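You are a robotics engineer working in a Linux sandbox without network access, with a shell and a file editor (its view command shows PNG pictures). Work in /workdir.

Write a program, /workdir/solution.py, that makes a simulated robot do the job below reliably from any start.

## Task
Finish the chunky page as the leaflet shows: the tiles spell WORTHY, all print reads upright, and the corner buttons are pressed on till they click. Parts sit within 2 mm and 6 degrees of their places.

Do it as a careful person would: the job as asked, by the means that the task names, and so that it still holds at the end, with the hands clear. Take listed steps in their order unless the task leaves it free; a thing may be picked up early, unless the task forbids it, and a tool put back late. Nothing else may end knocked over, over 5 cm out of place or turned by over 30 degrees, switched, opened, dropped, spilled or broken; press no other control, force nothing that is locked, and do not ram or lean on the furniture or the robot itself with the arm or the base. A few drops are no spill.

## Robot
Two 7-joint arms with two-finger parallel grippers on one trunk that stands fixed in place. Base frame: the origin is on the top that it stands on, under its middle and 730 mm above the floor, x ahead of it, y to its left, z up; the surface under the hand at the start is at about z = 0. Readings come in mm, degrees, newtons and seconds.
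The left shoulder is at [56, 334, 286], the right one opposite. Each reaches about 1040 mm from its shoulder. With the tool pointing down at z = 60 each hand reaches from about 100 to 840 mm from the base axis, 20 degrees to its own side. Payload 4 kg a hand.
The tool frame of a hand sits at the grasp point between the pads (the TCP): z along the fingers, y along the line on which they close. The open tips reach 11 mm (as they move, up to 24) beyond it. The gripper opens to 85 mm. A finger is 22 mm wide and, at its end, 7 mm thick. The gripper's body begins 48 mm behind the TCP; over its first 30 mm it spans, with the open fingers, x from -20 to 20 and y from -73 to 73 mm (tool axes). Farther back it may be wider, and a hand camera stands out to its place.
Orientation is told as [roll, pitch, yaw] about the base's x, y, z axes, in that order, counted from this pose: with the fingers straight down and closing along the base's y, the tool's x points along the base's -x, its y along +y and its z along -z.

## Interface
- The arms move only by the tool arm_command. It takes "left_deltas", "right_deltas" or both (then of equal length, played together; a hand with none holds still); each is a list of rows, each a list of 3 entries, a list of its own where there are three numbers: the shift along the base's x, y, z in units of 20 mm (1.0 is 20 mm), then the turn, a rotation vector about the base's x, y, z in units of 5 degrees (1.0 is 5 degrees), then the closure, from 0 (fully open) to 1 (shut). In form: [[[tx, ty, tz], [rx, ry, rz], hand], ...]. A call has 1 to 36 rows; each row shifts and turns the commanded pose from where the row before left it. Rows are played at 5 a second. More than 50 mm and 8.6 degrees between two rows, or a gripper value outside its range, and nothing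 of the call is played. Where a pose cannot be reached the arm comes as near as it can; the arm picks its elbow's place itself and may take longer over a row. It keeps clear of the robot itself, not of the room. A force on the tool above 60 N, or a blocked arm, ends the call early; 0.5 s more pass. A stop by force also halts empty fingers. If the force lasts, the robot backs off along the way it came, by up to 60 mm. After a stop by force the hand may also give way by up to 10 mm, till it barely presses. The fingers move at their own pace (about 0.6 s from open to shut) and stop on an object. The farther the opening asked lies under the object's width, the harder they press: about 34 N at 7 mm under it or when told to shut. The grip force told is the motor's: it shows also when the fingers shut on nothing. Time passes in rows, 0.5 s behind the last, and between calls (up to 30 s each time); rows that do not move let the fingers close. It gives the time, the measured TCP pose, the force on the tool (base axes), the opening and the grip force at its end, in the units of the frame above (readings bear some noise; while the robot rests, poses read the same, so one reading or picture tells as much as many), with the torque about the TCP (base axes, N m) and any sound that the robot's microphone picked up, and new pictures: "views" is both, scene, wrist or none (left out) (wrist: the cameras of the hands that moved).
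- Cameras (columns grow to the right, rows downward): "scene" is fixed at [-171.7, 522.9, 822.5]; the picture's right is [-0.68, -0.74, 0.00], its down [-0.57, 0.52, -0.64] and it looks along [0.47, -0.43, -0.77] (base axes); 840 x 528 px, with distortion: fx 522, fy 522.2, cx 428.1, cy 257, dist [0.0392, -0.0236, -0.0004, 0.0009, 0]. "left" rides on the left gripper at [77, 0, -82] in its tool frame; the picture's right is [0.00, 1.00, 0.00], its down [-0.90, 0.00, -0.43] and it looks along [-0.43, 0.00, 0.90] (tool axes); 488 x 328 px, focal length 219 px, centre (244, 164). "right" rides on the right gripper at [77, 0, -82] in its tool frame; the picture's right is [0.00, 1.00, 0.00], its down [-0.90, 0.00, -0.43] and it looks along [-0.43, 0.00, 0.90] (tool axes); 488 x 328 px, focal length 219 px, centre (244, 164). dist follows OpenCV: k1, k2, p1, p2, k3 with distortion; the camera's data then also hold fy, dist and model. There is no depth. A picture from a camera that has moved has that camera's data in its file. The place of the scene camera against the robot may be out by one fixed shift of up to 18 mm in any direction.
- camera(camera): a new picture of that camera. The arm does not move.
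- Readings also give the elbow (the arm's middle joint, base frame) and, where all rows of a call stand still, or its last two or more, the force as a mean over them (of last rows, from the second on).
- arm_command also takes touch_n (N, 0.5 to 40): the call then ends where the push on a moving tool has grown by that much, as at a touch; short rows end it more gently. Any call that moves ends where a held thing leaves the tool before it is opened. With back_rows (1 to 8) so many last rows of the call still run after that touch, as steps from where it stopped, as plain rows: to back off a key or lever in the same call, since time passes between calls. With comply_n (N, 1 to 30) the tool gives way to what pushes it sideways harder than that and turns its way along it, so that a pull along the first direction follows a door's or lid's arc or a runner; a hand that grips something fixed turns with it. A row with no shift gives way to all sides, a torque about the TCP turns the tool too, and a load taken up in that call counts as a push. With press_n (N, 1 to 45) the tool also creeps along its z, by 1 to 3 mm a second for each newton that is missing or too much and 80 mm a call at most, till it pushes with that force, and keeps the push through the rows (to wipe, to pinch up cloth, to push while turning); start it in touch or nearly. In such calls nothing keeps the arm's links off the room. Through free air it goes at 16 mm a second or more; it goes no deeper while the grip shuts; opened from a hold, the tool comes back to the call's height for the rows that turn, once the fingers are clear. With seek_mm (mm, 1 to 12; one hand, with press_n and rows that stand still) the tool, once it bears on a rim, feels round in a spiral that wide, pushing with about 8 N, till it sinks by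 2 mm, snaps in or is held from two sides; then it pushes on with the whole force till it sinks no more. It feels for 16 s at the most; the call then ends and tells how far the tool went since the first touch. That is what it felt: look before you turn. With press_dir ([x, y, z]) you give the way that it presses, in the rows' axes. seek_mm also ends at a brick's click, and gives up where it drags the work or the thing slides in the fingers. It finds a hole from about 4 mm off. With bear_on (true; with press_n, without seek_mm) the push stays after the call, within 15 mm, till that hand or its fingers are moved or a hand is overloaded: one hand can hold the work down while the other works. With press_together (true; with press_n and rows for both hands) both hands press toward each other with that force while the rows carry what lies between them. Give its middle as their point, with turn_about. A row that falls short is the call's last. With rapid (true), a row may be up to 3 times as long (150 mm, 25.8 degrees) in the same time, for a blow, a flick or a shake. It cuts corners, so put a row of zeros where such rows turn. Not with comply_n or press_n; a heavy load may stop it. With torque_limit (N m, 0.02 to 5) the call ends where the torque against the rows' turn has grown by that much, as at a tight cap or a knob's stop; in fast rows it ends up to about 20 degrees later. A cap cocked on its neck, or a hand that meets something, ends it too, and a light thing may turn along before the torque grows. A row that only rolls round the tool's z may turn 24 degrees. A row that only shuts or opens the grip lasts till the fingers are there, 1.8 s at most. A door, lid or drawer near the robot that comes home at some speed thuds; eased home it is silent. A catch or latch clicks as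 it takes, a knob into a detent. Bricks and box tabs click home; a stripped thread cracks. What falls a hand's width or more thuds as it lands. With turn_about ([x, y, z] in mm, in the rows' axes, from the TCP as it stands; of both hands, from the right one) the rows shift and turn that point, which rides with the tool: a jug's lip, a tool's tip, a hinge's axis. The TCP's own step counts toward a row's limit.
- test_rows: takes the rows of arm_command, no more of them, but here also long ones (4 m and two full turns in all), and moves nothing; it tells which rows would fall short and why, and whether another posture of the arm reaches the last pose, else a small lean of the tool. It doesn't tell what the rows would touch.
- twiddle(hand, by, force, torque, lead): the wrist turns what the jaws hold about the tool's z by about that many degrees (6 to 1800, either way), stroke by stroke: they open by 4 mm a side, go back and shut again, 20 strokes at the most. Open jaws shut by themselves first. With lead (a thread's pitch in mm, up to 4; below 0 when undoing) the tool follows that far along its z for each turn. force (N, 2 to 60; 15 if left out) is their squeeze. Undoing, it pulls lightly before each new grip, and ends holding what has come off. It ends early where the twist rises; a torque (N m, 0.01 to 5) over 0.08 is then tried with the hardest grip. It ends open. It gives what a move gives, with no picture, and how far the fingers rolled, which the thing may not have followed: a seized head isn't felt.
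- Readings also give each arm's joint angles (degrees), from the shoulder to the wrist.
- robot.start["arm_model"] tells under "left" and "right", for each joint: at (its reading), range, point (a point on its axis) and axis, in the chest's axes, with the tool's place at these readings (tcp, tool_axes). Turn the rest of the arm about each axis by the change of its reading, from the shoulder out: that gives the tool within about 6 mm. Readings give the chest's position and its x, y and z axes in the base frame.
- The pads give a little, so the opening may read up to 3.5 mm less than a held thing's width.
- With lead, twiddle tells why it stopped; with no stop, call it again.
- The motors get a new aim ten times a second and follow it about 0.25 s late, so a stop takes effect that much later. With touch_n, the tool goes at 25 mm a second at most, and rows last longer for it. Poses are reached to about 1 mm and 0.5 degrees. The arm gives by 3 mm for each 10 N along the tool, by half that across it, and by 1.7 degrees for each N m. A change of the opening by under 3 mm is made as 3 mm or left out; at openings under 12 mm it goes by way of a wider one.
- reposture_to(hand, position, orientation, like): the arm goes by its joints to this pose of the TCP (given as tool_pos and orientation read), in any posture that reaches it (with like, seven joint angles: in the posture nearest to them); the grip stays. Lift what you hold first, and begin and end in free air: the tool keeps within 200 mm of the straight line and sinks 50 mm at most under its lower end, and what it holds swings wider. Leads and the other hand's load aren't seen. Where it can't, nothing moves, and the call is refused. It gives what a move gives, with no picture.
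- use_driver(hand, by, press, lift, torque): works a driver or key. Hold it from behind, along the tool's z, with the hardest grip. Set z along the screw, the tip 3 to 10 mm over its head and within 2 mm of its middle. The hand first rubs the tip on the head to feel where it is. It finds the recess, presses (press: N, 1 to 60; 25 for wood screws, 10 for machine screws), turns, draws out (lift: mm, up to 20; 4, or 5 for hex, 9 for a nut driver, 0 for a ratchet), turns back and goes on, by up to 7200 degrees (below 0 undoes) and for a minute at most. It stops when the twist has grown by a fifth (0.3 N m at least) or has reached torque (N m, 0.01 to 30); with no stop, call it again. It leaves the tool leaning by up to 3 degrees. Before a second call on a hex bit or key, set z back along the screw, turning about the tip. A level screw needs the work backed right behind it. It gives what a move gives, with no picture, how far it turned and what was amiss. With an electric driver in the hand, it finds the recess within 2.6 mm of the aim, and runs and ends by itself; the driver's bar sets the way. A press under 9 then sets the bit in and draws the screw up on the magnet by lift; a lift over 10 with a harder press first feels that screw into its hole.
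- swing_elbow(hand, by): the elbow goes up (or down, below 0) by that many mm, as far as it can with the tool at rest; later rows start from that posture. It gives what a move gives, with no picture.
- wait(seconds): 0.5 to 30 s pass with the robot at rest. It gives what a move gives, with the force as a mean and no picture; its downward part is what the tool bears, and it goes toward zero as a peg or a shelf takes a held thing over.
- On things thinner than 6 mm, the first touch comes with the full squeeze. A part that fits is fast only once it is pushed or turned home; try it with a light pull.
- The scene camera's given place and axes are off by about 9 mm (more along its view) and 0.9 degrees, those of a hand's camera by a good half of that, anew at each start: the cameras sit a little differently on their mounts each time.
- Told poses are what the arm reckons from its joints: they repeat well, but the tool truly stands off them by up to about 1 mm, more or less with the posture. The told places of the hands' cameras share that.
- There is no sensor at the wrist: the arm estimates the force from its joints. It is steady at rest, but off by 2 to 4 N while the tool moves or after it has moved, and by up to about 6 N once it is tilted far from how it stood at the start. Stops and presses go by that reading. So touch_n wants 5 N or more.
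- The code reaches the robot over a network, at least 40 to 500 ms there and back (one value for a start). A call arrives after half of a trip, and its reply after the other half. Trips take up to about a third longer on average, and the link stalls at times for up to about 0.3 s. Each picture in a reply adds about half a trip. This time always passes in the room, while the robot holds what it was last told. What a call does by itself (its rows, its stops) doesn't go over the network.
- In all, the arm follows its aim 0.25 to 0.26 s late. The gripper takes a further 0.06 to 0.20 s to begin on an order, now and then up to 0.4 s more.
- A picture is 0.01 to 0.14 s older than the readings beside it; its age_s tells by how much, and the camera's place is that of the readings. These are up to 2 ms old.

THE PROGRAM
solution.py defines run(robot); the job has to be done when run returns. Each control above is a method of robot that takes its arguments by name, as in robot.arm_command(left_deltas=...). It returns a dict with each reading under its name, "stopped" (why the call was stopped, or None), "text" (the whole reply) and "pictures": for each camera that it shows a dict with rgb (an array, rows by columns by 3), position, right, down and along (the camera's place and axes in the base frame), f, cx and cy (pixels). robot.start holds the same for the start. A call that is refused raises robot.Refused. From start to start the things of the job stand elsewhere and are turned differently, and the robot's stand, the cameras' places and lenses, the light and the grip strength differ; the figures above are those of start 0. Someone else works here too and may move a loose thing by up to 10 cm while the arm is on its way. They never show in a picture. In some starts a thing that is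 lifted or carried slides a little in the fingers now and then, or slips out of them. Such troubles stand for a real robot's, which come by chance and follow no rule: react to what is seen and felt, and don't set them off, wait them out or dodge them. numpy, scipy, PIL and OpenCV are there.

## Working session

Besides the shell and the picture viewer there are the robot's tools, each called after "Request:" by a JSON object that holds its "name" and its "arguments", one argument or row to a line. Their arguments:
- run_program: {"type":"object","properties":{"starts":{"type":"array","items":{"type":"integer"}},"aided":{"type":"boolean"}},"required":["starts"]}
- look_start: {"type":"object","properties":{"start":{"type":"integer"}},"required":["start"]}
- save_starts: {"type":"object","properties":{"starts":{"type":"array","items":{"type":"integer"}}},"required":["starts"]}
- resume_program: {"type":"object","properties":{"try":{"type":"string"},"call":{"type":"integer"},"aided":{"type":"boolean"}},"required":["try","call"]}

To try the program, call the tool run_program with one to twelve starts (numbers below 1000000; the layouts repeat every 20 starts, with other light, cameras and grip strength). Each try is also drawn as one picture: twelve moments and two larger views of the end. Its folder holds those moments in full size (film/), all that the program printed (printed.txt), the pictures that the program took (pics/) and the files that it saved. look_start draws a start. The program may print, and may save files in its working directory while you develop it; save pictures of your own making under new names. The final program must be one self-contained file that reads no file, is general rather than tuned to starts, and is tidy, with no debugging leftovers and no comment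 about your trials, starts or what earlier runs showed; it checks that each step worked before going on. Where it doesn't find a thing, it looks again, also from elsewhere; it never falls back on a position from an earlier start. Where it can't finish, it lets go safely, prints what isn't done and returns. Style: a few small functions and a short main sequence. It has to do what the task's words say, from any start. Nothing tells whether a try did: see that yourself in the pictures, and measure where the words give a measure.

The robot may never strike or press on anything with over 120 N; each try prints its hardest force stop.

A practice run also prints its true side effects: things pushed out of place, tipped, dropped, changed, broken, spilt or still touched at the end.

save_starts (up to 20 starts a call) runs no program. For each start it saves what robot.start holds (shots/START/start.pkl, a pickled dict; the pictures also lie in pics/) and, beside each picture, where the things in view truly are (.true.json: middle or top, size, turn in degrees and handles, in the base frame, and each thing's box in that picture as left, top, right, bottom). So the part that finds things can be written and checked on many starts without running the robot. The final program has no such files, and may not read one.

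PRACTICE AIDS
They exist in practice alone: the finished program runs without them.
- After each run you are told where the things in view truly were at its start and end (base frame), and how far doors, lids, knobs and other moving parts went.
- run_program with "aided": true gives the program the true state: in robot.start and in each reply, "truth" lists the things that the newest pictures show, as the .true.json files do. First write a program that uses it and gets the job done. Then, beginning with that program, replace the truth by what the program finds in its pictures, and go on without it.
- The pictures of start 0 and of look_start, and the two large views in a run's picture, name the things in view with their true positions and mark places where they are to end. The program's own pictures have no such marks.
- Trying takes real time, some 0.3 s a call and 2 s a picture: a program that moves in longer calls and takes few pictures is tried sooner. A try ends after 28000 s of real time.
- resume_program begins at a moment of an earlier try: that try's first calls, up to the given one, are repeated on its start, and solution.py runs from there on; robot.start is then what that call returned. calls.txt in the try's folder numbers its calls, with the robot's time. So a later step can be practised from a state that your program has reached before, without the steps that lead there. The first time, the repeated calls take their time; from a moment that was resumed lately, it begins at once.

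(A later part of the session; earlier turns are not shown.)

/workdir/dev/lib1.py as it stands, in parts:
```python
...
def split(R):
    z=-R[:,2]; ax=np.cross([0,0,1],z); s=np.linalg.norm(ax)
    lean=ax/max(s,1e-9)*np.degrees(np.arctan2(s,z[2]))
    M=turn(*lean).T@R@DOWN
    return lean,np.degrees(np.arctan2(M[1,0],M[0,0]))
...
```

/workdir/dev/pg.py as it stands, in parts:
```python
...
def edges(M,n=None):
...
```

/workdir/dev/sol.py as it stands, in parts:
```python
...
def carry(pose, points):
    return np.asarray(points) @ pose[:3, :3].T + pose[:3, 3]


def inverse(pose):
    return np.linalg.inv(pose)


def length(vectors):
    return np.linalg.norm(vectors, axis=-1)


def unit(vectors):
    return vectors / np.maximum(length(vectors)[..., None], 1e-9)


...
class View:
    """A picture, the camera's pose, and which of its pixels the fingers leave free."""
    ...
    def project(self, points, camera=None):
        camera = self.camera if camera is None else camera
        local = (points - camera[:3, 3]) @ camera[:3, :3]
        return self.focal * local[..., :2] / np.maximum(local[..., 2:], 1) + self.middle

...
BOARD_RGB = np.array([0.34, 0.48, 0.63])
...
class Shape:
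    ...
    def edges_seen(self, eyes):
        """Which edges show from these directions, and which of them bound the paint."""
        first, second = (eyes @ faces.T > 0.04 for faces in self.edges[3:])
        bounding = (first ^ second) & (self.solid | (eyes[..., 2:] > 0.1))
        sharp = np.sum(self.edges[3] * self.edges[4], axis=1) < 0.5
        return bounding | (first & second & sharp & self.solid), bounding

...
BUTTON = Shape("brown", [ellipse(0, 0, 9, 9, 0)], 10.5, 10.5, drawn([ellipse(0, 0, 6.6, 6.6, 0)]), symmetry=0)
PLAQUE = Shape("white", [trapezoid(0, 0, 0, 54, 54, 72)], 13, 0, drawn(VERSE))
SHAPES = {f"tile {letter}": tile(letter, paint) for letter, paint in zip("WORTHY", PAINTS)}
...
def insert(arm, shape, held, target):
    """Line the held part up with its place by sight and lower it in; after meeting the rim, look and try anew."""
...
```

```bash
cd /workdir && cat src/i_job.py src/z_run.py dev/rec.py dev/mk.sh dev/ed.py dev/data.py
```

```text
# ---------------------------------------------------------------- the job

Step = namedtuple("Step", "name shape place")
STEPS = [Step(name, shape, shift(x, y, -POCKET_DEPTH) @ turn(z=angle))
         for (name, shape), (x, y, angle, *_) in zip(SHAPES.items(), POCKETS)]
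STEPS += [Step(f"button {k + 1}", BUTTON, shift(x, y)) for k, (x, y) in enumerate(STUDS)]


def least_score(shape):
    """The score under which a close view isn't taken to show this part."""
    return 1.5 if shape is BUTTON else 1.2 if shape.solid else 1.7


class Job:
    def __init__(self, robot):
        self.robot = robot
        self.arms = [Arm(robot, "right"), Arm(robot, "left")]
        self.views, self.done = [], []

    @property
    def arm(self):
        """The arm at work; the other one is parked."""
        return self.arms[0]

    def use(self, arm):
        if arm is not self.arm:
            park(self.arm)
            self.arms.reverse()

    def prepare(self):
        for arm in self.arms:
            arm.reposture(arm.pose_at([370, arm.pose[1, 3], 260, 0, 0, 90]))
        page = find_page(self.robot, self.arm)
        if page is None:
            raise Blocked("the page wasn't found")
        for arm in self.arms:
            arm.page = page
        park(self.arms[1])
        for arm in list(self.arms):
            self.use(arm)
            self.views += study_page(arm, page) + survey(arm)
            page = arm.page

    def seated(self):
        return [(step.shape, self.arm.page @ step.place) for step in self.done]

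    def is_loose(self, point):
        """Whether something seen at this point may be a part that is still to be done."""
        return in_work_area(self.arm.page, point) and all(
            length((point - pose[:3, 3])[:2]) > 0.6 * shape.radius + 4 for shape, pose in self.seated())

    def parts_near(self, view, point, radius, shapes):
        """The parts of these shapes that a view shows near a point: (score, shape, pose), the likeliest first."""
        where = lambda other: length((other - point)[:2]) < radius and self.is_loose(other)
        fits = [(score, shape, pose) for shape in shapes
                for pose, score in candidates(shape, [view], self.arm.page, where)]
        return sorted(fits, key=lambda fit: -fit[0])

    def inspect(self, shape, point):
        """Look closely for a part near a point. Returns it and its neighbours, or None."""
        side = 1 if point[1] < self.arm.page[1, 3] else -1
        if abs(point[1] - self.arm.page[1, 3]) > 110 or point[0] < 150:
            self.use(next(arm for arm in self.arms if arm.side == side))
        arm = self.arm
        arm.asked = OPEN
        views = [look_at(arm, at_height(point[:2], 15))]
        loose = {step.shape for step in STEPS if step not in self.done}
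        fits = self.parts_near(views[0], point, 130, loose)
        beaten = lambda fit: any(other[0] > fit[0] and other[0] > least_score(other[1]) and
                                 length((other[2] - fit[2])[:2, 3]) < fit[1].radius for other in fits)
        fits = [fit for fit in fits if not beaten(fit)]
        mine = [fit for fit in fits if fit[1] is shape and fit[0] > least_score(shape) - 0.6]
        if not mine:
            return None
        score, _, pose = max(mine, key=lambda fit: fit[0] - length(fit[2][:2, 3] - point[:2]) / 300)
        middle = carry(pose, shape.anchor)
        if length((middle - point)[:2]) > 35:
            views = [look_at(arm, middle)]
        while True:
            pose, _ = search_pose(shape, views, views[0].project(middle), arm.page)
            scores = [shape.score([view], pose[None])[0] for view in views]
            clear = tilt(pose) < 1 and min(scores) > max(least_score(shape), 1.6)
            if len(views) == 3 or clear and len(views) >= min(len(levels_at(arm.page, middle)), 2):
                break
            views.append(look_at(arm, carry(pose, shape.anchor), views))
        self.views += views
        if max(scores) < least_score(shape):
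            return None
        others = [(kind, other) for score, kind, other in fits
                  if score > least_score(kind) and length((other - pose)[:2, 3]) > shape.radius]
        return Found(shape, fit_resting(shape, views, pose), views), others + self.seated()

    def leads(self, shape, last_seen):
        """Points to look for a part at: where it was last, then what the surveys show, then new surveys."""
        if last_seen is not None:
            yield last_seen
        for again in (None, True, False):
            if again is not None:
                self.views = []
                for arm in list(self.arms):
                    self.use(arm)
                    self.views += survey(arm, again)
            where = lambda point: self.is_loose(point) and (again is not None or not on_page(self.arm.page, point, 8))
            for pose, score in candidates(shape, self.views, self.arm.page, where)[:6]:
                if score > 1.0:
                    yield carry(pose, shape.anchor)

    def find(self, shape, last_seen):
        for point in self.leads(shape, last_seen):
            try:
                sighting = self.inspect(shape, point)
            except Blocked:
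                continue
            if sighting:
                return sighting
        return None

    def choose(self, step, found, others):
        """The best plan that the robot has room for, and whether it leads to the page."""
        spots = free_spots(self.arm.page, self.views, found.pose[:3, 3])
        for for_page in (True, False):
            plans = (plans_for_page(self.arms, found, others, step.place) if for_page else
                     plans_for_board(self.arms, found, others, step.place, spots))
            for plan in sorted(plans, key=lambda plan: plan.cost)[:40]:
                if (plan.cost < 60 or not for_page) and plan.arm.may_go(
                        plan.tool @ shift(z=-32), plan.tool, opening=plan.opening):
                    return plan, for_page
        raise Blocked("no way to take the part")

    def is_in_place(self, step, view):
        page = track_page(view, self.arm.page, self.arm.reference)
        if page is None:
            return False
        goal = page @ step.place
        pose = search_near(step.shape, view, goal, goal, [1.5, 1.5, 0.01, 0.01, 0.01, 3])
        miss = difference(goal, pose)
        return (step.shape.score([view], pose[None])[0] > least_score(step.shape) and length(miss[:2]) < 1.3
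                and (abs(miss[5]) < 5 or step.shape is BUTTON))

    def recover(self):
        """After a mishap: set down what is still held, and lift the hand clear."""
        arm = self.arm
        if is_holding(arm):
            arm.move(lifted(arm.pose))
            spot = free_spots(arm.page, self.views, arm.pose[:3, 3])[0]
            arm.travel(arm.pose_at(np.r_[spot[:2], 70, 0, 0, np.clip(arm.coordinates(arm.pose)[5], -150, 150)]))
            arm.feel(above(arm.pose, -42))
        let_go(arm)

    def finish(self, step):
        """Bring one part to its place; tells whether it is there."""
        last_seen = None
        for _ in range(8):
            sighting = self.find(step.shape, last_seen)
            if sighting is None:
                return False
            found, others = sighting
            try:
                plan, for_page = self.choose(step, found, others)
                self.use(plan.arm)
                held = pick(plan, found)
                if not for_page:
                    set_down(plan.arm, held, plan.target)
                else:
                    insert(plan.arm, step.shape, held, plan.target)
                    clicked = step.shape is not BUTTON or press_button(plan.arm)
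                    let_go(plan.arm, 5)
                    if clicked and self.is_in_place(step, plan.arm.look()):
                        return True
            except Blocked as trouble:
                self.recover()
            last_seen = carry(self.arm.pose, 40 * UP)
        return False


def run(robot):
    job = Job(robot)
    try:
        job.prepare()
        for step in STEPS:
            if job.finish(step):
                job.done.append(step)
        park(job.arm)
    except Blocked as trouble:
        print("Stopped:", trouble)
    missing = [step.name for step in STEPS if step not in job.done]
    print("Not done: " + ", ".join(missing) if missing else "The page is finished.")


# ---- dev recorder
import pickle, time, traceback, sys
SHOTS=[]; LOGF=open('log.txt','w'); CLOCK=[0]; T0=time.time()
def fmt(x):
    if isinstance(x,np.ndarray): return '['+' '.join('%.2f'%v if abs(v)<20 else '%.0f'%v for v in x.ravel())+']'
    return '%.2f'%x if isinstance(x,float) else str(x)
def log(*a): print('%4d'%CLOCK[0],*map(fmt,a),file=LOGF,flush=True)
def ps(P): return np.r_[P[:3,3].round(),round(heading(P[:,0])),round(tilt(P))].astype(int).tolist()
class Spy:
    def __init__(s,r): s._r=r; s.start=r.start; s.Refused=r.Refused; s.truth=r.start.get('truth'); s.n=0
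    def __getattr__(s,k):
        fn=getattr(s._r,k)
        def call(**kw):
            s.n+=1
            try: rep=fn(**kw)
            except s.Refused as e: log('   ! refused',k,str(e)[:200]); raise
            CLOCK[0]=rep.get('clock',CLOCK[0])
            if rep.get('truth'): s.truth=rep['truth']
            ex=[l[:150] for l in rep['text'].split('\n') if not l.startswith(('left_','right_','chest','clock','left joints','right joints','taken','stops so','every row','hardest','stopped'))]
            st=rep.get('stopped') or ''
            if k!='test_rows' and (ex or st and not('touch_n' in kw and 'touch' in st)): log('   !',k,'call',s.n,st[:130],ex)
            if rep.get('pictures'): s.pic=rep['pictures']
            return rep
        return call
TAG=['']
def wrap_(owner,name,after):
    g=globals(); fn=getattr(owner,name) if owner else g[name]
    def w(*a,**k):
        old=TAG[0]
        if name!='look': TAG[0]=name
        try: r=fn(*a,**k)
        finally: TAG[0]=old
        after(r,*a,**k); return r
    setattr(owner,name,w) if owner else g.__setitem__(name,w)
def _look(v,self):
    p=dict(self.robot.pic[self.name]); p['rgb']=cv2.imencode('.png',p['rgb'])[1]; v.id=len(SHOTS)
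    SHOTS.append(dict(tag=TAG[0],hand=self.name,pic=p,tool=self.pose,w=self.opening,truth=self.robot.truth,mount=self.mount,page=self.page,balance=self.balance,t=self.reply['clock']))
wrap_(Arm,'look',_look)
_bi=Blocked.__init__
def _binit(s,*a): _bi(s,*a); log('  BLOCKED',str(a[0])[:150],'in',[f.name for f in traceback.extract_stack()[-6:-1] if f.name!='w'][-3:],'shot',len(SHOTS)-1)
Blocked.__init__=_binit
NAME={v:k for k,v in SHAPES.items()}; NAME[BUTTON]='button'
wrap_(None,'study_page',lambda r,arm,page: log('calib',arm.name,len(r),ps(arm.page),difference(np.eye(4),arm.mount)))
wrap_(None,'survey',lambda r,arm,*a: log('survey',arm.name,len(r),a))
wrap_(Job,'inspect',lambda r,s,sh,pt: log(' inspect',NAME[sh],pt[:2].round(),s.arm.name,'shot',len(SHOTS)-1,None if r is None else (ps(r[0].pose),[round(float(sh.score([v],r[0].pose[None])[0]),2) for v in r[0].views],[NAME[k] for k,p in r[1] if length((p-r[0].pose)[:2,3])<70])))
wrap_(Job,'choose',lambda r,s,*a: log(' plan','page' if r[1] else 'board',r[0].arm.name,'cost',r[0].cost,'w',r[0].width,r[0].opening,'lean',round(tilt(r[0].tool@DOWN)),'' if r[1] else (ps(r[0].target),round(tilt(r[0].target@inverse(a[1].pose)@r[0].tool@DOWN)))))
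wrap_(None,'close_on',lambda r,arm,sh,w: log(' grip',arm.asked,arm.opening,arm.squeeze))
def _sih(r,arm,sh,held,touching):
    SHOTS[-1].update(page_seen=r[0],held=r[1],expected=held,shape=NAME[sh]); c=lambda h:h@shift(*sh.anchor)
    log('  hand shot',len(SHOTS)-1,int(touching),difference(c(held),c(r[1])),'page',difference(arm.page,r[0])[[0,1,2,5]])
wrap_(None,'see_in_hand',_sih)
def _feel(r,arm,goal,**k):
    log('  feel','free' if r else 'touch',difference(goal,arm.pose)[[0,1,2,5]],'F',arm.force)
wrap_(Arm,'feel',_feel)
wrap_(None,'press_button',lambda r,arm: log(' press',r,arm.pose[2,3],arm.force))
wrap_(Job,'is_in_place',lambda r,s,st,v: log(' in place',r,'shot',v.id))
wrap_(Job,'finish',lambda r,s,st: log('==',st.name,r,'real',int(time.time()-T0)))
_run=run
def run(robot):
    spy=Spy(robot); J=[]; init=Job.__init__
    def _init(s,r): init(s,r); J.append(s)
    Job.__init__=_init
    try: _run(spy)
    except Exception: log(traceback.format_exc()); print('EXC')
    pickle.dump(dict(shots=SHOTS,arms={a.name:dict(mount=a.mount,page=a.page,reference=a.reference,balance=a.balance) for a in J[0].arms}),open('shots.pkl','wb'))
#!/bin/bash
cd /workdir; cat src/[a-z]_*.py > dev/sol.py; cat dev/sol.py dev/rec.py $1 > solution.py; cd /tmp; python -c "import sys; sys.path.insert(0,'/workdir'); import solution"
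class Ed:
    def __init__(s,f): s.f='/workdir/src/'+f; s.s=open(s.f).read()
    def rep(s,a,b):
        assert s.s.count(a)>=1,('MISSING',a); assert s.s.count(a)==1,('MULTI',a)
        s.s=s.s.replace(a,b); open(s.f,'w').write(s.s); return s
    def between(s,a,b,new):
        i=s.s.index(a); j=s.s.index(b,i+1) if b else len(s.s); s.s=s.s[:i]+new+s.s[j:]; open(s.f,'w').write(s.s); return s
import sys,pickle,glob,os
sys.path.insert(0,'/workdir/dev')
from sol import *
np.set_printoptions(precision=2,suppress=True,linewidth=160)
KEY={'pink':'W','orange l':'O','yellow l':'R','green l':'T','teal':'H','blue l':'Y','verse':'plaque','large':'large','small':'small','gold':'gold','corner':'button'}
def key(n):
    for k,v in KEY.items():
        if n.startswith(k): return v
def mkview(s,mount):
    p=dict(s['pic']); p['rgb']=cv2.imdecode(p['rgb'],1)
    return View(p,mount,s['tool'],s['w'])
def load(run): return pickle.load(open(f'/workdir/runs/{run}/shots.pkl','rb'))
RUNS=['009_start0']+['010_start%d'%k for k in (2,3,4,5,7,8,10,11,12,13,14,17)]
def mosaic(ims,cols,name,size=None):
    h=max(i.shape[0] for i in ims); w=max(i.shape[1] for i in ims)
    rows=(len(ims)+cols-1)//cols; M=np.zeros((rows*h,cols*w,3),np.uint8)
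    for k,i in enumerate(ims):
        if i.dtype!=np.uint8: i=(np.clip(i,0,1)*255).astype(np.uint8)
        if i.ndim==2: i=np.dstack([i]*3)
        M[k//cols*h:k//cols*h+i.shape[0],k%cols*w:k%cols*w+i.shape[1]]=i
    cv2.imwrite(name,M[...,::-1])
CAL=pickle.load(open('/workdir/dev/cal.pkl','rb')) if os.path.exists('/workdir/dev/cal.pkl') else None
def looks(runs=None):
    for r in runs or RUNS:
        for s in load(r)['shots']:
            if not s['tag'].startswith('look'): continue
            w=s['tag'].split(); c=np.array([float(w[-2]),float(w[-1])]); name=' '.join(w[1:-2])
            ts=[t for t in s['truth'] if t['name']==name and length(np.array(t['centre'][:2])-c)<5]
            if ts: yield r,s,key(name),ts[0]
def crop(v,c,half=32,z=3):
    p=v.project(np.array(c,float)); M=np.float32([[z,0,z*(half-p[0])],[0,z,z*(half-p[1])]])
    return cv2.warpAffine(v.rgb,M,(2*half*z,2*half*z),flags=cv2.INTER_CUBIC),M
REF=pickle.load(open('/workdir/dev/ref.pkl','rb'))
def view_of(r,s):
    v=mkview(s,CAL[r,s['hand']]['mount']); v.balance=BOARD_RGB/REF[r,s['hand']][3:]; return v
SH={k:SHAPES['tile '+k] for k in 'WORTHY'}; SH.update(plaque=PLAQUE,button=BUTTON,**{k:SHAPES[k+' butterfly'] for k in('large','small','gold')})
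def overlay(v,shape,pose,half=36,z=3,txt=''):
    im,M=crop(v,carry(pose,shape.anchor),half,z); im=(np.clip(im,0,1)*255).astype(np.uint8)
    shown,b=shape.edges_seen(unit(carry(inverse(pose),v.camera[:3,3])-shape.anchor))
    for p in v.project(carry(pose,shape.edges[0][shown])):
        q=M@np.r_[p,1]; cv2.circle(im,tuple(np.int32(q*16)),12,(255,0,0),-1,cv2.LINE_AA,4)
    a,b=[M@np.r_[v.project(carry(pose,np.array(p,float))),1] for p in((0,shape.radius*.6,shape.height),(0,shape.radius*.9,shape.height))]
    cv2.line(im,tuple(np.int32(a)),tuple(np.int32(b)),(255,0,255),2)
    cv2.putText(im,txt,(2,11),0,0.4,(255,255,0),1); return im
def groups(runs=None):
    G={}
    for r,s,k,t in looks(runs): G.setdefault((r,s['tag']),[]).append((r,s,k,t))
    return G.values()
```

```bash
cd /workdir && grep -v "changed by as much" runs/011_start21/log.txt | sed -n '140,330p' | cut -c1-230
```

```text
 931   hand shot 82 0 [0.08 0.10 0.08 0.02 0.34 0.00] page [-0.02 -0.09 -0.46 -0.10]
 935   feel touch [-0.82 0.04 2.84 0.07] F [-1.50 1.10 -0.30]
 938    ! arm_command call 522  ['heard: snap']
 940  press False 42.80 [-12.80 -12.80 46]
 944   BLOCKED the pose is out of reach in ['finish', 'let_go', 'move'] shot 82
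 981  inspect button [426 136] right shot 86 None
 997  inspect button [356 -95] right shot 87 None
1001  inspect button [241 -229] right shot 88 ([240, -228, 8, 96, 0], [2.02], [])
1001  plan board right cost 9.00 w 17.96 29.96 lean 15 ([316, -71, 8, -90, 0], 15)
1025   feel free [0.08 0.14 0.50 -0.00] F [-1.80 0.90 -0.60]
1027  grip 10.96 17.90 39.80
1042   feel touch [0.15 0.15 3.42 0.04] F [-0.90 1.40 -0.40]
1050  inspect button [316 -71] right shot 90 ([316, -71, 8, 18, 0], [2.04], [])
1050  plan page right cost 0.62 w 18.02 30.02 lean 0 
1057   feel free [0.57 0.44 0.65 0.06] F [-1.50 0.30 -1.10]
1059  grip 11.02 17.90 39.70
1064   hand shot 92 0 [-0.14 -0.07 0.11 0.00 0.09 -0.01] page [-0.40 0.01 -1.24 0.02]
1068   feel touch [0.41 0.19 12.96 0.22] F [-1.00 0.90 0.50]
1069   hand shot 93 0 [11.22 0.19 2.18 -0.35 2.97 -1.23] page [0.09 0.02 -0.07 -0.04]
1072   feel touch [0.21 0.05 10.38 0.06] F [-1.90 0.60 -0.20]
1073   hand shot 94 0 [-10.48 0.58 -2.21 0.07 6.92 -0.81] page [0.04 0.02 0.13 0.00]
1073   BLOCKED the part has slid too far in the fingers in ['run', 'finish', 'insert'] shot 94
1080   feel touch [-0.10 -1.10 10.10 0.00] F [-2.70 1.20 0.90]
1123  inspect button [368 229] left shot 96 ([368, 229, 8, 137, 0], [1.64, 1.92], [])
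1123  plan page left cost 1.03 w 18.07 30.07 lean 0 
1130   feel free [-0.58 0.37 -0.34 0.07] F [-0.10 1.00 -0.60]
1132  grip 11.07 17.60 39.80
1138   hand shot 98 0 [7.79 0.41 5.50 -0.09 1.69 -0.97] page [0.69 -0.90 0.18 -0.01]
1141   feel touch [0.04 0.34 8.25 0.13] F [-0.40 0.40 0.30]
1142   hand shot 99 0 [-0.85 0.53 -1.01 -0.02 8.11 0.63] page [-0.20 -0.28 0.23 0.09]
1146   feel touch [-0.10 -0.08 8.93 -0.14] F [-0.50 0.70 -0.30]
1147   hand shot 100 0 [-12.70 -0.39 1.52 0.49 6.65 -0.68] page [-0.05 -0.17 0.17 0.09]
1147   BLOCKED the part has slid too far in the fingers in ['run', 'finish', 'insert'] shot 100
1154   feel touch [-0.10 0.20 10.20 0.00] F [0.00 0.40 0.60]
1160  inspect button [292 230] left shot 101 ([292, 230, 8, 150, 0], [1.79], [])
1160  plan page left cost 0.17 w 18.02 30.02 lean 0 
1168   feel free [0.37 0.31 0.55 0.28] F [0.70 -0.80 -0.20]
1170  grip 11.02 17.90 39.90
1174   hand shot 103 0 [9.87 0.12 2.87 0.05 3.93 -0.16] page [0.22 0.05 0.02 -0.05]
1178   feel touch [0.52 -0.06 10.08 -0.03] F [1.60 1.50 0.60]
1179   hand shot 104 0 [8.75 1.25 3.96 -0.37 -2.11 -0.55] page [-0.47 -0.15 0.45 0.08]
1183   feel free [0.09 0.51 -0.23 -0.04] F [0.80 -1.00 0.10]
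1189  press False 38.30 [-4.30 5.80 45]
1192   BLOCKED the pose is out of reach in ['finish', 'let_go', 'move'] shot 104
1225  inspect button [444 135] left shot 108 None
1256  inspect button [356 -95] right shot 109 None
1264  inspect button [240 -229] right shot 111 ([333, -246, 8, -22, 0], [1.96], [])
1264  plan page right cost 0.64 w 17.96 29.96 lean 0 
1271   feel free [0.35 0.31 0.19 0.12] F [-2.30 1.10 -1.00]
1273  grip 10.96 17.90 40.30
1279   hand shot 113 0 [0.29 0.57 0.19 0.01 0.08 0.00] page [0.46 -0.03 1.20 0.12]
1283   feel touch [0.85 -0.04 12.02 0.23] F [-1.10 0.60 -1.20]
1284   hand shot 114 0 [-0.16 -0.01 0.19 0.01 0.15 0.00] page [0.09 0.07 -0.57 -0.03]
1287   feel touch [-0.40 0.70 12.15 -0.24] F [-0.70 1.70 -1.00]
1288   hand shot 115 0 [-0.96 -0.54 1.73 0.20 2.51 -0.87] page [0.18 0.08 -0.59 -0.23]
1291   feel touch [0.01 -0.42 10.45 0.33] F [-1.70 2.00 0.50]
1292   hand shot 116 0 [-0.37 0.18 -0.16 0.01 0.09 0.00] page [-0.04 -0.06 -0.44 -0.30]
1295   feel touch [-0.04 0.59 10.71 0.00] F [-1.70 0.60 -1.50]
1296   hand shot 117 0 [0.04 0.02 -0.01 -0.01 0.04 0.02] page [0.15 -0.05 -0.41 -0.11]
1300   feel touch [0.03 -0.06 10.57 -0.13] F [-1.00 1.70 -1.70]
1301   hand shot 118 0 [-0.23 -0.09 -0.08 -0.01 0.06 0.01] page [0.11 0.12 -0.40 -0.14]
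1304   feel touch [0.29 -0.16 10.85 0.31] F [-1.80 2.10 -1.50]
1305   hand shot 119 0 [0.13 -0.09 -0.01 -0.00 0.04 0.01] page [0.03 0.16 -0.44 -0.23]
1308   feel touch [-0.27 0.01 10.81 -0.02] F [-1.10 1.00 -2.00]
1309   hand shot 120 0 [0.29 -0.00 0.15 0.00 -0.00 -0.00] page [0.14 0.12 -0.58 -0.20]
1312   feel touch [0.42 0.30 10.73 -0.06] F [-1.70 2.00 -1.90]
1312   BLOCKED the part doesn't go into its place in ['run', 'finish', 'insert'] shot 120
1319   feel touch [-0.10 0.10 10.10 0.00] F [-1.80 2.40 -0.90]
1336  inspect button [369 229] left shot 121 ([368, 229, 8, -16, 0], [1.69], [])
1336  plan page left cost 1.07 w 18.06 30.06 lean 0 
1343   feel free [0.07 -0.56 0.61 0.33] F [1.10 -0.40 -0.20]
1345  grip 11.06 17.90 39.70
1354   hand shot 123 0 [-1.04 -0.66 0.37 0.35 1.63 -0.32] page [0.21 0.04 -0.01 0.28]
1358   feel touch [0.19 0.12 11.20 -0.00] F [-0.30 -0.80 -1.70]
1359   hand shot 124 0 [-0.44 0.25 0.04 -0.01 0.11 0.01] page [-0.54 -0.40 -0.22 -0.39]
1362   feel touch [-0.58 -0.34 11.70 -0.03] F [0.80 -0.30 -1.30]
1363   hand shot 125 0 [-0.19 0.17 -0.14 0.00 -0.04 -0.00] page [-0.47 -0.48 -0.31 -0.48]
1366   feel touch [0.16 0.22 11.61 0.06] F [1.00 0.30 -1.70]
1367   hand shot 126 0 [-0.14 0.09 0.04 -0.01 0.07 0.01] page [-0.50 -0.30 0.05 -0.22]
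1370   feel touch [0.65 -0.06 11.53 -0.19] F [0.70 0.20 -2.30]
1371   hand shot 127 0 [0.31 0.28 0.27 -0.01 0.09 0.01] page [-0.29 -0.72 -0.49 -0.49]
1374   feel touch [-0.44 -0.51 11.36 0.04] F [0.20 1.90 -2.90]
1375   hand shot 128 0 [1.24 0.06 0.56 0.00 0.03 0.00] page [-0.30 -0.47 -0.09 -0.44]
1378   feel touch [-0.01 0.06 10.85 0.00] F [1.10 1.90 -2.80]
1379   hand shot 129 0 [-0.00 0.19 0.00 -0.00 -0.00 0.00] page [-0.55 -0.76 -0.38 -0.45]
1382   feel touch [-0.06 -0.18 10.85 -0.00] F [1.40 1.10 -1.30]
1383   hand shot 130 0 [-0.03 -0.21 -0.01 0.00 -0.00 -0.00] page [-0.45 -0.52 -0.43 -0.52]
1386   feel touch [0.24 0.43 10.86 0.09] F [0.20 0.40 -1.00]
1386   BLOCKED the part doesn't go into its place in ['run', 'finish', 'insert'] shot 130
1393   feel touch [-0.40 -0.30 8.80 0.00] F [-0.60 0.10 0.80]
1399  inspect button [418 230] left shot 131 ([418, 230, 8, 40, 0], [1.67], [])
1399  plan page left cost 0.12 w 18.02 30.02 lean 0 
1406   feel free [0.09 0.38 -0.04 0.15] F [0.30 0.70 -0.20]
1408  grip 11.02 17.60 39.20
1412   hand shot 133 0 [0.20 0.15 0.18 -0.00 0.03 -0.00] page [0.04 -0.36 -0.14 -0.17]
1416   feel touch [0.01 -0.27 12.02 0.05] F [0.10 -0.30 0.30]
1417   hand shot 134 0 [-0.72 -0.05 -0.32 0.00 -0.04 -0.00] page [-0.12 -0.13 -0.04 -0.24]
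1420   feel touch [0.44 -0.17 12.31 -0.21] F [-0.30 1.00 -0.50]
1421   hand shot 135 0 [0.01 -0.03 0.25 0.00 0.04 -0.00] page [-0.28 -0.15 -0.06 -0.22]
1424   feel touch [-0.50 -0.04 12.03 0.27] F [0.70 0.50 -0.90]
1425   hand shot 136 0 [0.98 0.76 0.65 0.00 1.97 0.21] page [-0.32 -0.27 -0.03 -0.23]
1428   feel touch [0.59 -0.08 11.62 0.06] F [1.50 1.20 -0.30]
1429   hand shot 137 0 [0.05 -0.23 0.02 0.00 0.00 -0.00] page [-0.12 -0.08 0.01 -0.29]
1432   feel touch [-0.17 0.14 11.61 -0.39] F [1.20 0.70 -0.60]
1433   hand shot 138 0 [-0.77 -0.12 -0.35 0.00 -0.01 -0.00] page [-0.19 -0.20 -0.31 -0.35]
1436   feel touch [0.24 0.40 12.08 0.18] F [-1.10 1.30 -1.90]
1437   hand shot 139 0 [-0.25 -0.02 0.02 -0.00 0.02 0.00] page [-0.16 -0.23 -0.16 -0.29]
1440   feel touch [-0.50 -0.41 12.15 0.12] F [-1.00 1.00 -1.90]
1441   hand shot 140 0 [-0.69 -0.02 -0.32 -0.00 -0.01 -0.00] page [-0.28 -0.35 -0.21 -0.34]
1444   feel touch [0.17 -0.05 12.29 -0.34] F [-1.50 1.70 -1.70]
1444   BLOCKED the part doesn't go into its place in ['run', 'finish', 'insert'] shot 140
1451   feel touch [-0.50 -0.10 8.40 0.00] F [-0.10 0.80 -3.30]
1455 == button 1 False real 2227
1479  inspect button [356 -95] right shot 141 ([365, -71, 8, 38, 0], [2.0], [])
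1479  plan page right cost 0.80 w 18.02 30.02 lean 0 
1487   feel free [0.50 0.67 0.06 -0.08] F [-1.00 1.70 -2.00]
1489  grip 11.02 17.90 40.50
1493   hand shot 143 0 [-2.44 0.09 5.87 0.16 3.73 -0.10] page [0.07 0.15 -0.36 -0.24]
1497   feel free [0.37 0.28 1.07 0.01] F [-1.80 1.30 1.20]
1503  press False 38.80 [-2.70 -3.80 44]
1506   BLOCKED the pose is out of reach in ['finish', 'let_go', 'move'] shot 143
1509   BLOCKED the pose is out of reach in ['recover', 'let_go', 'move'] shot 143
```

```bash
cd /workdir && ls runs runs/011_start21 runs/011_start21/film; tail -5 runs/011_start21/calls.txt | cut -c1-200
```

```text
runs:
002_start8
003_start0
004_start1
005_start1
006_start1
007_start1
008_start1
008_start13
008_start27
009_start0
010_start10
010_start11
010_start12
010_start13
010_start14
010_start17
010_start2
010_start3
010_start4
010_start5
010_start7
010_start8
011_start21

runs/011_start21:
calls.txt
film
film.png
log.txt
pics
printed.txt
shots.pkl
solution.py

runs/011_start21/film:
00_0s.png
01_65s.png
02_111s.png
03_173s.png
04_253s.png
05_350s.png
06_543s.png
07_764s.png
08_994s.png
09_1164s.png
10_1358s.png
11_1510s.png
922 1503.0 s arm_command
923 1505.0 s arm_command
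924 1506.1 s arm_command
925 1508.5 s arm_command
926 1509.7 s arm_command
```

```bash
cd /workdir && grep -v "changed by as much" runs/011_start21/log.txt | sed -n '120,143p' | cut -c1-230; grep -rh "heard" runs/*/printed.txt runs/*/log.txt | cut -c1-200 | sort | uniq -c | sort -rn | head -20; sed -n '518,528p' runs/011_start21/calls.txt
```

```text
 842  inspect gold butterfly [477 -173] right shot 72 ([477, -174, 8, 136, 0], [2.29], [])
 842  plan page right cost 3.58 w 32.83 44.83 lean 0 
 854   feel free [-0.08 0.02 0.86 0.15] F [-1.40 0.60 -1.60]
 856  grip 30.63 32.40 10.40
 868   hand shot 74 0 [0.12 0.43 -0.04 -0.03 -0.46 -0.61] page [-0.34 0.23 -0.38 0.00]
 872   feel touch [0.37 0.18 3.28 0.16] F [-0.40 0.50 -0.80]
 876  in place True shot 75
 876 == gold butterfly True real 1183
 891  inspect button [356 -95] right shot 76 ([355, -95, 8, -101, 0], [1.98], [])
 891  plan page right cost 1.39 w 18.07 30.07 lean 0 
 905   feel free [0.06 0.02 0.22 -0.09] F [-1.10 0.30 -1.30]
 907  grip 11.07 17.60 39.80
 912   hand shot 78 0 [-0.22 0.45 -0.04 0.03 -0.01 -0.00] page [0.79 -1.02 0.91 0.00]
 916   feel touch [-0.05 -0.39 6.87 0.08] F [-1.60 -0.50 0.40]
 917   hand shot 79 0 [0.28 -0.02 0.25 0.02 0.32 0.01] page [0.08 -0.02 -0.53 -0.13]
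 921   feel touch [0.23 0.33 6.34 -0.30] F [-1.60 1.00 -1.60]
 922   hand shot 80 0 [-0.29 -0.00 0.10 0.01 0.34 0.00] page [0.16 -0.16 -0.34 -0.15]
 925   feel touch [-0.32 -0.31 6.04 0.32] F [-1.70 0.40 -1.10]
 926   hand shot 81 0 [-0.03 -0.20 0.19 0.00 0.31 0.01] page [0.23 0.16 -0.45 -0.12]
 930   feel touch [0.52 0.15 6.19 -0.21] F [-1.40 1.50 -0.50]
 931   hand shot 82 0 [0.08 0.10 0.08 0.02 0.34 0.00] page [-0.02 -0.09 -0.46 -0.10]
 935   feel touch [-0.82 0.04 2.84 0.07] F [-1.50 1.10 -0.30]
 938    ! arm_command call 522  ['heard: snap']
 940  press False 42.80 [-12.80 -12.80 46]
      1  938    ! arm_command call 522  ['heard: snap']
      1   grip 475.7 -175.3 41.9 w 28.4 F -0.9 2.3 -1.2 None ['heard: crack']
      1   grip 456.9 -70.7 40.8 w 32.8 F 0.5 3.2 -0.5 None ['heard: crack']
      1   grip 379.0 -192.5 41.6 w 23.6 F -0.7 2.9 -0.5 None ['heard: crack']
518 931.4 s arm_command
519 931.6 s camera
520 933.1 s arm_command
521 935.2 s arm_command
522 938.0 s arm_command
523 940.7 s arm_command
524 943.0 s arm_command
525 944.1 s arm_command
526 945.9 s arm_command
527 947.0 s arm_command
528 948.0 s arm_command
```

```bash
cd /workdir && cat > dev/data.py <<'EOF'
import sys,pickle,glob,os
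sys.path.insert(0,'/workdir/dev')
from sol import *
from types import SimpleNamespace
np.set_printoptions(precision=2,suppress=True,linewidth=160)
KEY={'pink':'W','orange l':'O','yellow l':'R','green l':'T','teal':'H','blue l':'Y','verse':'plaque','large':'large','small':'small','gold':'gold','corner':'button'}
def key(n):
    for k,v in KEY.items():
        if n.startswith(k): return v
def mkview(s,mount=None,balance=None):
    p=dict(s['pic']); p['rgb']=cv2.imdecode(p['rgb'],1)
    return View(p,SimpleNamespace(mount=s['mount'] if mount is None else mount,pose=s['tool'],opening=s['w'],balance=s.get('balance',1.0) if balance is None else balance,name=s['hand']))
def load(run): return pickle.load(open(glob.glob(f'/workdir/runs/{run}*/shots.pkl')[0],'rb'))
RUNS=['009_start0']+['010_start%d'%k for k in (2,3,4,5,7,8,10,11,12,13,14,17)]
def mosaic(ims,cols,name,size=None):
    h=max(i.shape[0] for i in ims); w=max(i.shape[1] for i in ims)
    rows=(len(ims)+cols-1)//cols; M=np.zeros((rows*h,cols*w,3),np.uint8)
    for k,i in enumerate(ims):
        if i.dtype!=np.uint8: i=(np.clip(i,0,1)*255).astype(np.uint8)
        if i.ndim==2: i=np.dstack([i]*3)
        M[k//cols*h:k//cols*h+i.shape[0],k%cols*w:k%cols*w+i.shape[1]]=i
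    cv2.imwrite(name,M[...,::-1])
CAL=pickle.load(open('/workdir/dev/cal.pkl','rb')) if os.path.exists('/workdir/dev/cal.pkl') else None
def looks(runs=None):
    for r in runs or RUNS:
        for s in load(r)['shots']:
            if not s['tag'].startswith('look'): continue
            w=s['tag'].split(); c=np.array([float(w[-2]),float(w[-1])]); name=' '.join(w[1:-2])
            ts=[t for t in s['truth'] if t['name']==name and length(np.array(t['centre'][:2])-c)<5]
            if ts: yield r,s,key(name),ts[0]
def crop(v,c,half=32,z=3):
    p=v.project(np.array(c,float)); M=np.float32([[z,0,z*(half-p[0])],[0,z,z*(half-p[1])]])
    return cv2.warpAffine(v.rgb,M,(2*half*z,2*half*z),flags=cv2.INTER_CUBIC),M
REF=pickle.load(open('/workdir/dev/ref.pkl','rb'))
def view_of(r,s): return mkview(s,CAL[r,s['hand']]['mount'],BOARD_RGB/REF[r,s['hand']][3:])
SH={k:SHAPES['tile '+k] for k in 'WORTHY'}; SH.update(plaque=PLAQUE,button=BUTTON,**{k:SHAPES[k+' butterfly'] for k in('large','small','gold')})
SH.update(SHAPES)
def overlay(v,shape,pose,half=36,z=3,txt=''):
    im,M=crop(v,carry(pose,shape.anchor),half,z); im=(np.clip(im,0,1)*255).astype(np.uint8)
    shown,b=shape.edges_seen(unit(carry(inverse(pose),v.camera[:3,3])-shape.anchor))
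    for p in v.project(carry(pose,shape.edges[0][shown])):
        q=M@np.r_[p,1]; cv2.circle(im,tuple(np.int32(q*16)),12,(255,0,0),-1,cv2.LINE_AA,4)
    a,b=[M@np.r_[v.project(carry(pose,np.array(p,float))),1] for p in((0,shape.radius*.6,shape.height),(0,shape.radius*.9,shape.height))]
    cv2.line(im,tuple(np.int32(a)),tuple(np.int32(b)),(255,0,255),2)
    cv2.putText(im,txt,(2,11),0,0.4,(255,255,0),1); return im
def groups(runs=None):
    G={}
    for r,s,k,t in looks(runs): G.setdefault((r,s['tag']),[]).append((r,s,k,t))
    return G.values()
EOF
cat > dev/hand.py <<'EOF'
# usage: hand.py run id id ... : in-hand shots with overlay
from data import *
D=load(sys.argv[1]); ims=[]
for i in map(int,sys.argv[2:]):
    s=D['shots'][i]; v=mkview(s)
    if 'held' in s: ims.append(overlay(v,SH[s['shape']],v.tool@s['held'],50,3,f"{i} {s['tag']}"))
    else:
        im,_=crop(v,carry(v.tool,[0,0,20]),75,2); im=(np.clip(im,0,1)*255).astype(np.uint8); cv2.putText(im,f"{i} {s['tag']}",(2,11),0,0.4,(255,255,0),1); ims.append(im)
mosaic(ims,4,'/workdir/pics/h.png')
EOF
cd dev && python hand.py 011 81 82 83 92 93 98 103 104 113 123 133 143
```

```text
(no output)
```

View /workdir/pics/h.png

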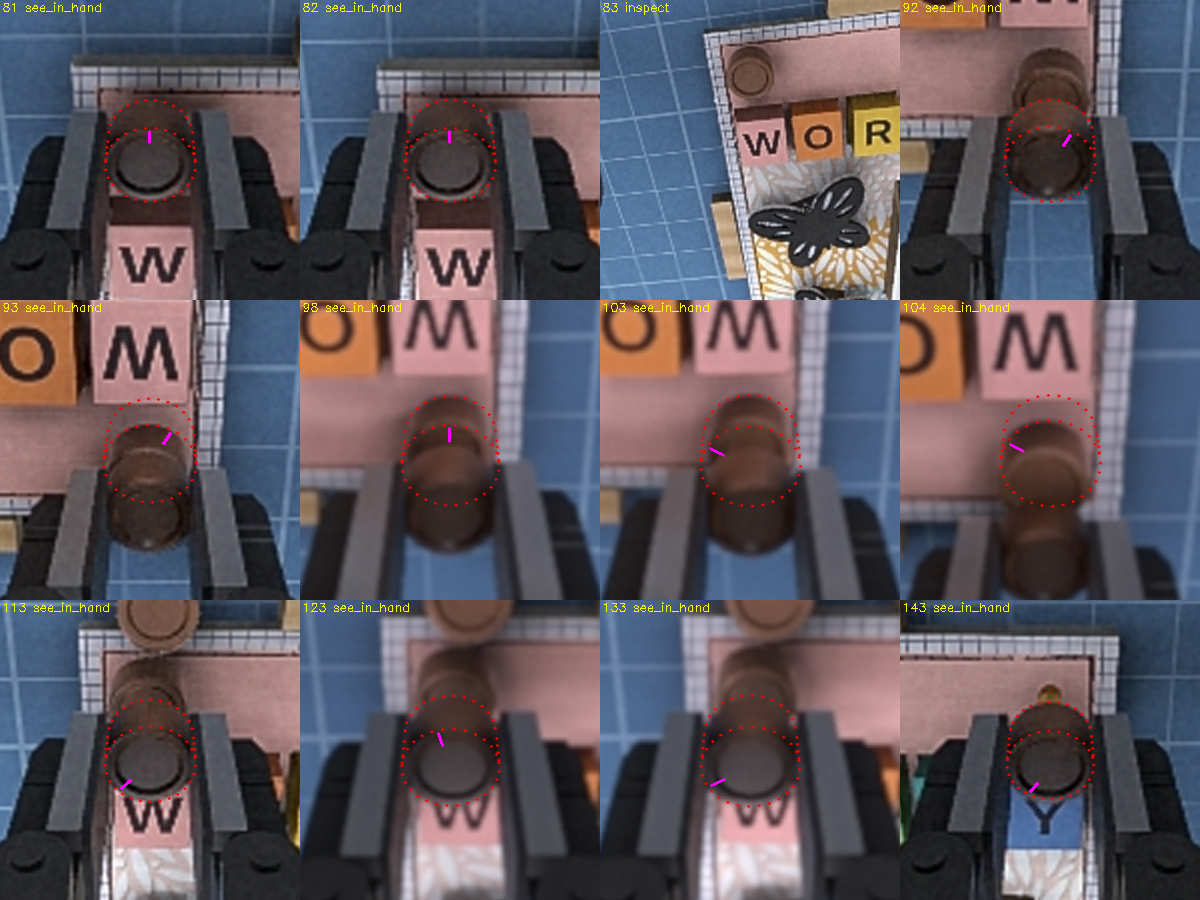

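```bash
cd /workdir && grep -v "changed by as much" runs/011_start21/log.txt | sed -n '1,119p' | cut -c1-170 | grep -v "in place\|grip"
```

```text
  59 calib right 3 [336, 80, 14, -90, 0] [0.46 3.32 -5.69 0.07 -0.11 -0.30]
  91 survey right 4 ()
 134 calib left 3 [336, 80, 14, -90, 0] [0.02 -1.24 3.97 -0.06 -0.01 -0.06]
 165 survey left 4 ()
 191  inspect tile W [238 473] left shot 15 ([241, 475, 8, -117, 0], [2.11, 2.03], [])
 191  plan board left cost 8.99 w 22.00 34.00 lean 15 ([340, 230, 8, -90, 0], 15)
 204   feel free [-1.02 0.21 -0.68 0.05] F [1.90 0.40 0.00]
 220   feel touch [0.25 -0.44 4.43 -0.01] F [-1.50 -0.40 -0.40]
 227  inspect tile W [340 230] left shot 17 ([340, 230, 8, -90, 0], [2.14], [])
 227  plan page left cost 0.49 w 22.00 34.00 lean 0 
 237   feel free [-0.12 0.33 0.26 0.14] F [0.80 -2.30 0.30]
 243   hand shot 19 0 [-0.51 0.00 0.29 0.02 0.33 -0.80] page [0.80 -0.48 0.12 0.04]
 247   feel touch [0.33 0.25 5.50 0.14] F [-0.80 1.60 0.50]
 248   hand shot 20 1 [1.17 0.01 -1.11 0.08 -0.35 0.44] page [0.03 -0.19 -0.18 0.02]
 251   feel touch [0.22 -0.10 7.08 -0.12] F [0.50 -0.20 0.60]
 252   hand shot 21 1 [1.60 0.21 -1.57 0.45 7.38 -0.25] page [-0.08 -0.34 0.11 0.02]
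 256   feel touch [-0.22 0.21 7.77 0.17] F [-0.30 0.60 0.60]
 256   hand shot 22 1 [0.77 -0.03 0.62 -0.01 -0.41 0.43] page [-0.20 -0.12 0.03 -0.03]
 260   feel touch [-0.58 -0.25 7.39 -0.26] F [1.10 -0.10 1.00]
 261   hand shot 23 1 [-1.54 -0.15 -0.64 -0.28 -9.53 -0.63] page [-0.24 -0.32 -0.09 -0.05]
 265   feel touch [-0.57 0.20 5.66 0.07] F [0.90 -1.10 -0.40]
 266   hand shot 24 1 [2.74 0.18 -2.34 -0.09 7.41 0.23] page [-0.11 -0.91 -0.06 -0.03]
 269   feel touch [0.42 4.35 7.70 0.19] F [-2.40 2.00 0.10]
 270   hand shot 25 1 [-0.90 -0.00 0.56 -0.02 0.12 -0.42] page [0.25 -0.47 -0.06 -0.70]
 273   feel touch [0.58 6.35 9.15 0.35] F [-1.50 -0.40 0.80]
 274   hand shot 26 0 [1.15 -0.02 -0.06 -0.01 -0.18 0.51] page [-0.09 -0.32 -0.06 -0.90]
 277   feel touch [-0.03 0.33 10.69 0.13] F [0.40 1.50 -2.10]
 277   BLOCKED the part doesn't go into its place in ['run', 'finish', 'insert'] shot 26
 284   feel touch [0.10 0.00 11.90 0.00] F [-0.30 -1.10 -1.10]
 297  inspect tile W [293 -70] right shot 27 ([293, -71, 8, -123, 0], [2.12], ['button'])
 297  plan page right cost 2.12 w 22.00 34.00 lean 0 
 313   feel free [-0.00 0.26 0.97 0.09] F [-1.30 1.40 -0.70]
 320   hand shot 29 0 [-0.12 0.00 -0.17 0.01 -0.21 -0.37] page [0.60 -0.51 0.20 -0.73]
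 324   feel touch [-0.53 -0.34 3.02 -0.13] F [-1.00 1.00 0.50]
 329 == tile W True real 397
 346  inspect tile O [449 223] left shot 31 ([449, 222, 8, 136, 0], [2.04], [])
 346  plan page left cost 1.49 w 22.00 34.00 lean 0 
 359   feel free [0.78 0.21 0.52 0.24] F [-0.90 0.10 0.30]
 366   hand shot 33 0 [-0.29 0.00 0.24 0.01 0.41 -0.38] page [-0.17 -0.23 -0.16 -0.85]
 370   feel free [0.49 -0.09 2.38 -0.13] F [1.10 -0.70 7.20]
 375 == tile O True real 458
 380  inspect tile R [386 393] left shot 35 ([385, 392, 8, 104, 0], [2.08], ['plaque', 'tile Y'])
 380  plan page left cost 13.48 w 22.00 27.00 lean 0 
 389   feel free [0.09 -0.82 0.48 -0.07] F [-0.20 -0.20 -0.70]
 405   hand shot 37 0 [-1.23 0.00 -0.23 0.01 0.45 -0.28] page [-0.40 0.31 0.01 -0.08]
 409   feel touch [-0.14 0.01 2.43 0.36] F [1.10 0.40 0.30]
 414 == tile R True real 515
 426  inspect tile T [280 275] left shot 39 ([281, 275, 8, 151, 0], [2.06], ['tile H'])
 426  plan board left cost 8.99 w 22.00 34.00 lean 15 ([368, 280, 8, -90, 0], 15)
 442   feel free [-0.41 -1.26 0.48 -0.13] F [0.30 0.50 1.40]
 457   feel touch [0.63 -0.56 3.71 0.09] F [-0.10 0.00 -0.10]
 464  inspect tile T [367 279] left shot 41 ([368, 279, 8, -90, 0], [2.1], [])
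 464  plan page left cost 0.62 w 22.00 34.00 lean 0 
 472   feel free [-0.03 0.01 0.28 0.25] F [0.80 0.60 -1.10]
 478   hand shot 43 0 [-0.21 0.61 0.25 0.04 1.24 0.17] page [0.28 -0.37 0.02 0.04]
 482   feel free [0.47 -0.36 2.28 -0.05] F [-0.80 1.30 3.10]
 487 == tile T True real 615
 493  inspect tile H [224 301] left shot 45 ([225, 302, 8, 64, 0], [2.07], [])
 493  plan board left cost 8.99 w 19.00 31.00 lean 15 ([266, -70, 8, -90, 0], 15)
 510   feel free [-0.21 0.46 -0.16 -0.14] F [1.20 0.90 -1.30]
 527   feel touch [1.16 0.05 4.08 -0.06] F [0.50 1.20 1.30]
 551  inspect tile H [267 -70] right shot 47 ([267, -70, 8, -90, 0], [2.12], [])
 551  plan page right cost 0.88 w 22.00 34.00 lean 0 
 564   feel free [0.04 0.16 -0.03 0.03] F [-1.10 0.40 0.30]
 571   hand shot 49 0 [-0.35 0.00 0.27 0.01 0.14 -0.41] page [-0.22 -0.09 -0.15 -0.19]
 575   feel touch [-0.09 0.34 2.62 -0.03] F [-1.10 0.40 0.20]
 579 == tile H True real 741
 623  inspect tile Y [382 352] left shot 53 ([381, 351, 8, 110, 0], [1.47, 1.54, 1.62], [])
 623  plan page left cost 4.34 w 22.00 34.00 lean 0 
 638   feel free [0.22 0.16 0.19 -0.21] F [0.80 -0.20 -0.20]
 655   hand shot 55 0 [-0.59 0.00 0.33 0.01 0.14 -0.51] page [-0.72 0.15 -0.29 -0.11]
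 659   feel touch [-0.43 -0.76 6.25 -0.10] F [-0.60 1.90 -0.30]
 660   hand shot 56 1 [0.10 -0.00 0.17 0.03 0.47 -0.75] page [-0.76 0.65 -0.62 0.09]
 663   feel touch [0.42 0.09 7.68 0.07] F [0.80 0.40 -0.70]
 664   hand shot 57 1 [-0.09 0.00 -0.23 0.05 0.13 0.15] page [-0.41 0.29 -0.01 0.07]
 667   feel touch [0.33 0.28 6.62 0.03] F [-0.50 -1.10 -0.70]
 668   hand shot 58 1 [0.21 -0.00 -0.38 0.04 -0.23 0.05] page [-0.56 0.76 -0.14 0.03]
 672   feel touch [0.15 -0.10 3.86 0.02] F [1.20 0.70 -1.00]
 677 == tile Y True real 876
 692  inspect plaque [440 408] left shot 60 ([440, 408, 8, -4, 0], [2.18], [])
 692  plan page left cost 1.31 w 54.00 66.00 lean 0 
 699   feel free [-0.17 -0.24 0.67 -0.23] F [1.00 -0.10 0.00]
 708   hand shot 62 0 [-0.25 0.18 0.30 0.04 -0.37 -0.12] page [0.07 1.04 0.15 0.05]
 712   feel touch [0.24 -0.57 2.60 0.18] F [-2.40 0.70 1.30]
 716 == plaque True real 936
 743  inspect large butterfly [458 -71] right shot 64 ([458, -71, 8, 95, 0], [2.06], [])
 743  plan page right cost 4.29 w 38.54 50.54 lean 0 
 751   feel free [0.24 -0.27 0.37 0.25] F [-2.50 1.20 0.80]
 767   hand shot 66 0 [-0.01 0.31 0.15 0.05 -0.27 -0.67] page [-0.44 0.62 -0.21 0.14]
 771   feel touch [0.17 -0.20 3.17 -0.12] F [-1.50 0.50 1.10]
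 775 == large butterfly True real 1027
 789  inspect small butterfly [380 -193] right shot 68 ([381, -192, 8, 88, 0], [2.28], [])
 789  plan page right cost 5.69 w 28.55 40.55 lean 0 
 808   feel free [-0.78 -0.92 0.24 0.08] F [-0.30 0.20 -0.40]
 823   hand shot 70 0 [-0.31 0.48 -0.23 0.01 -0.21 -0.19] page [0.17 0.00 0.34 -0.05]
 827   feel touch [-0.28 0.01 2.82 0.20] F [-1.60 -1.20 -0.50]
 832 == small butterfly True real 1112
```

```bash
cd /workdir/dev && python hand.py 011 19 20 21 22 23 24 25 26 55 56 57 58
```

```text
(no output)
```

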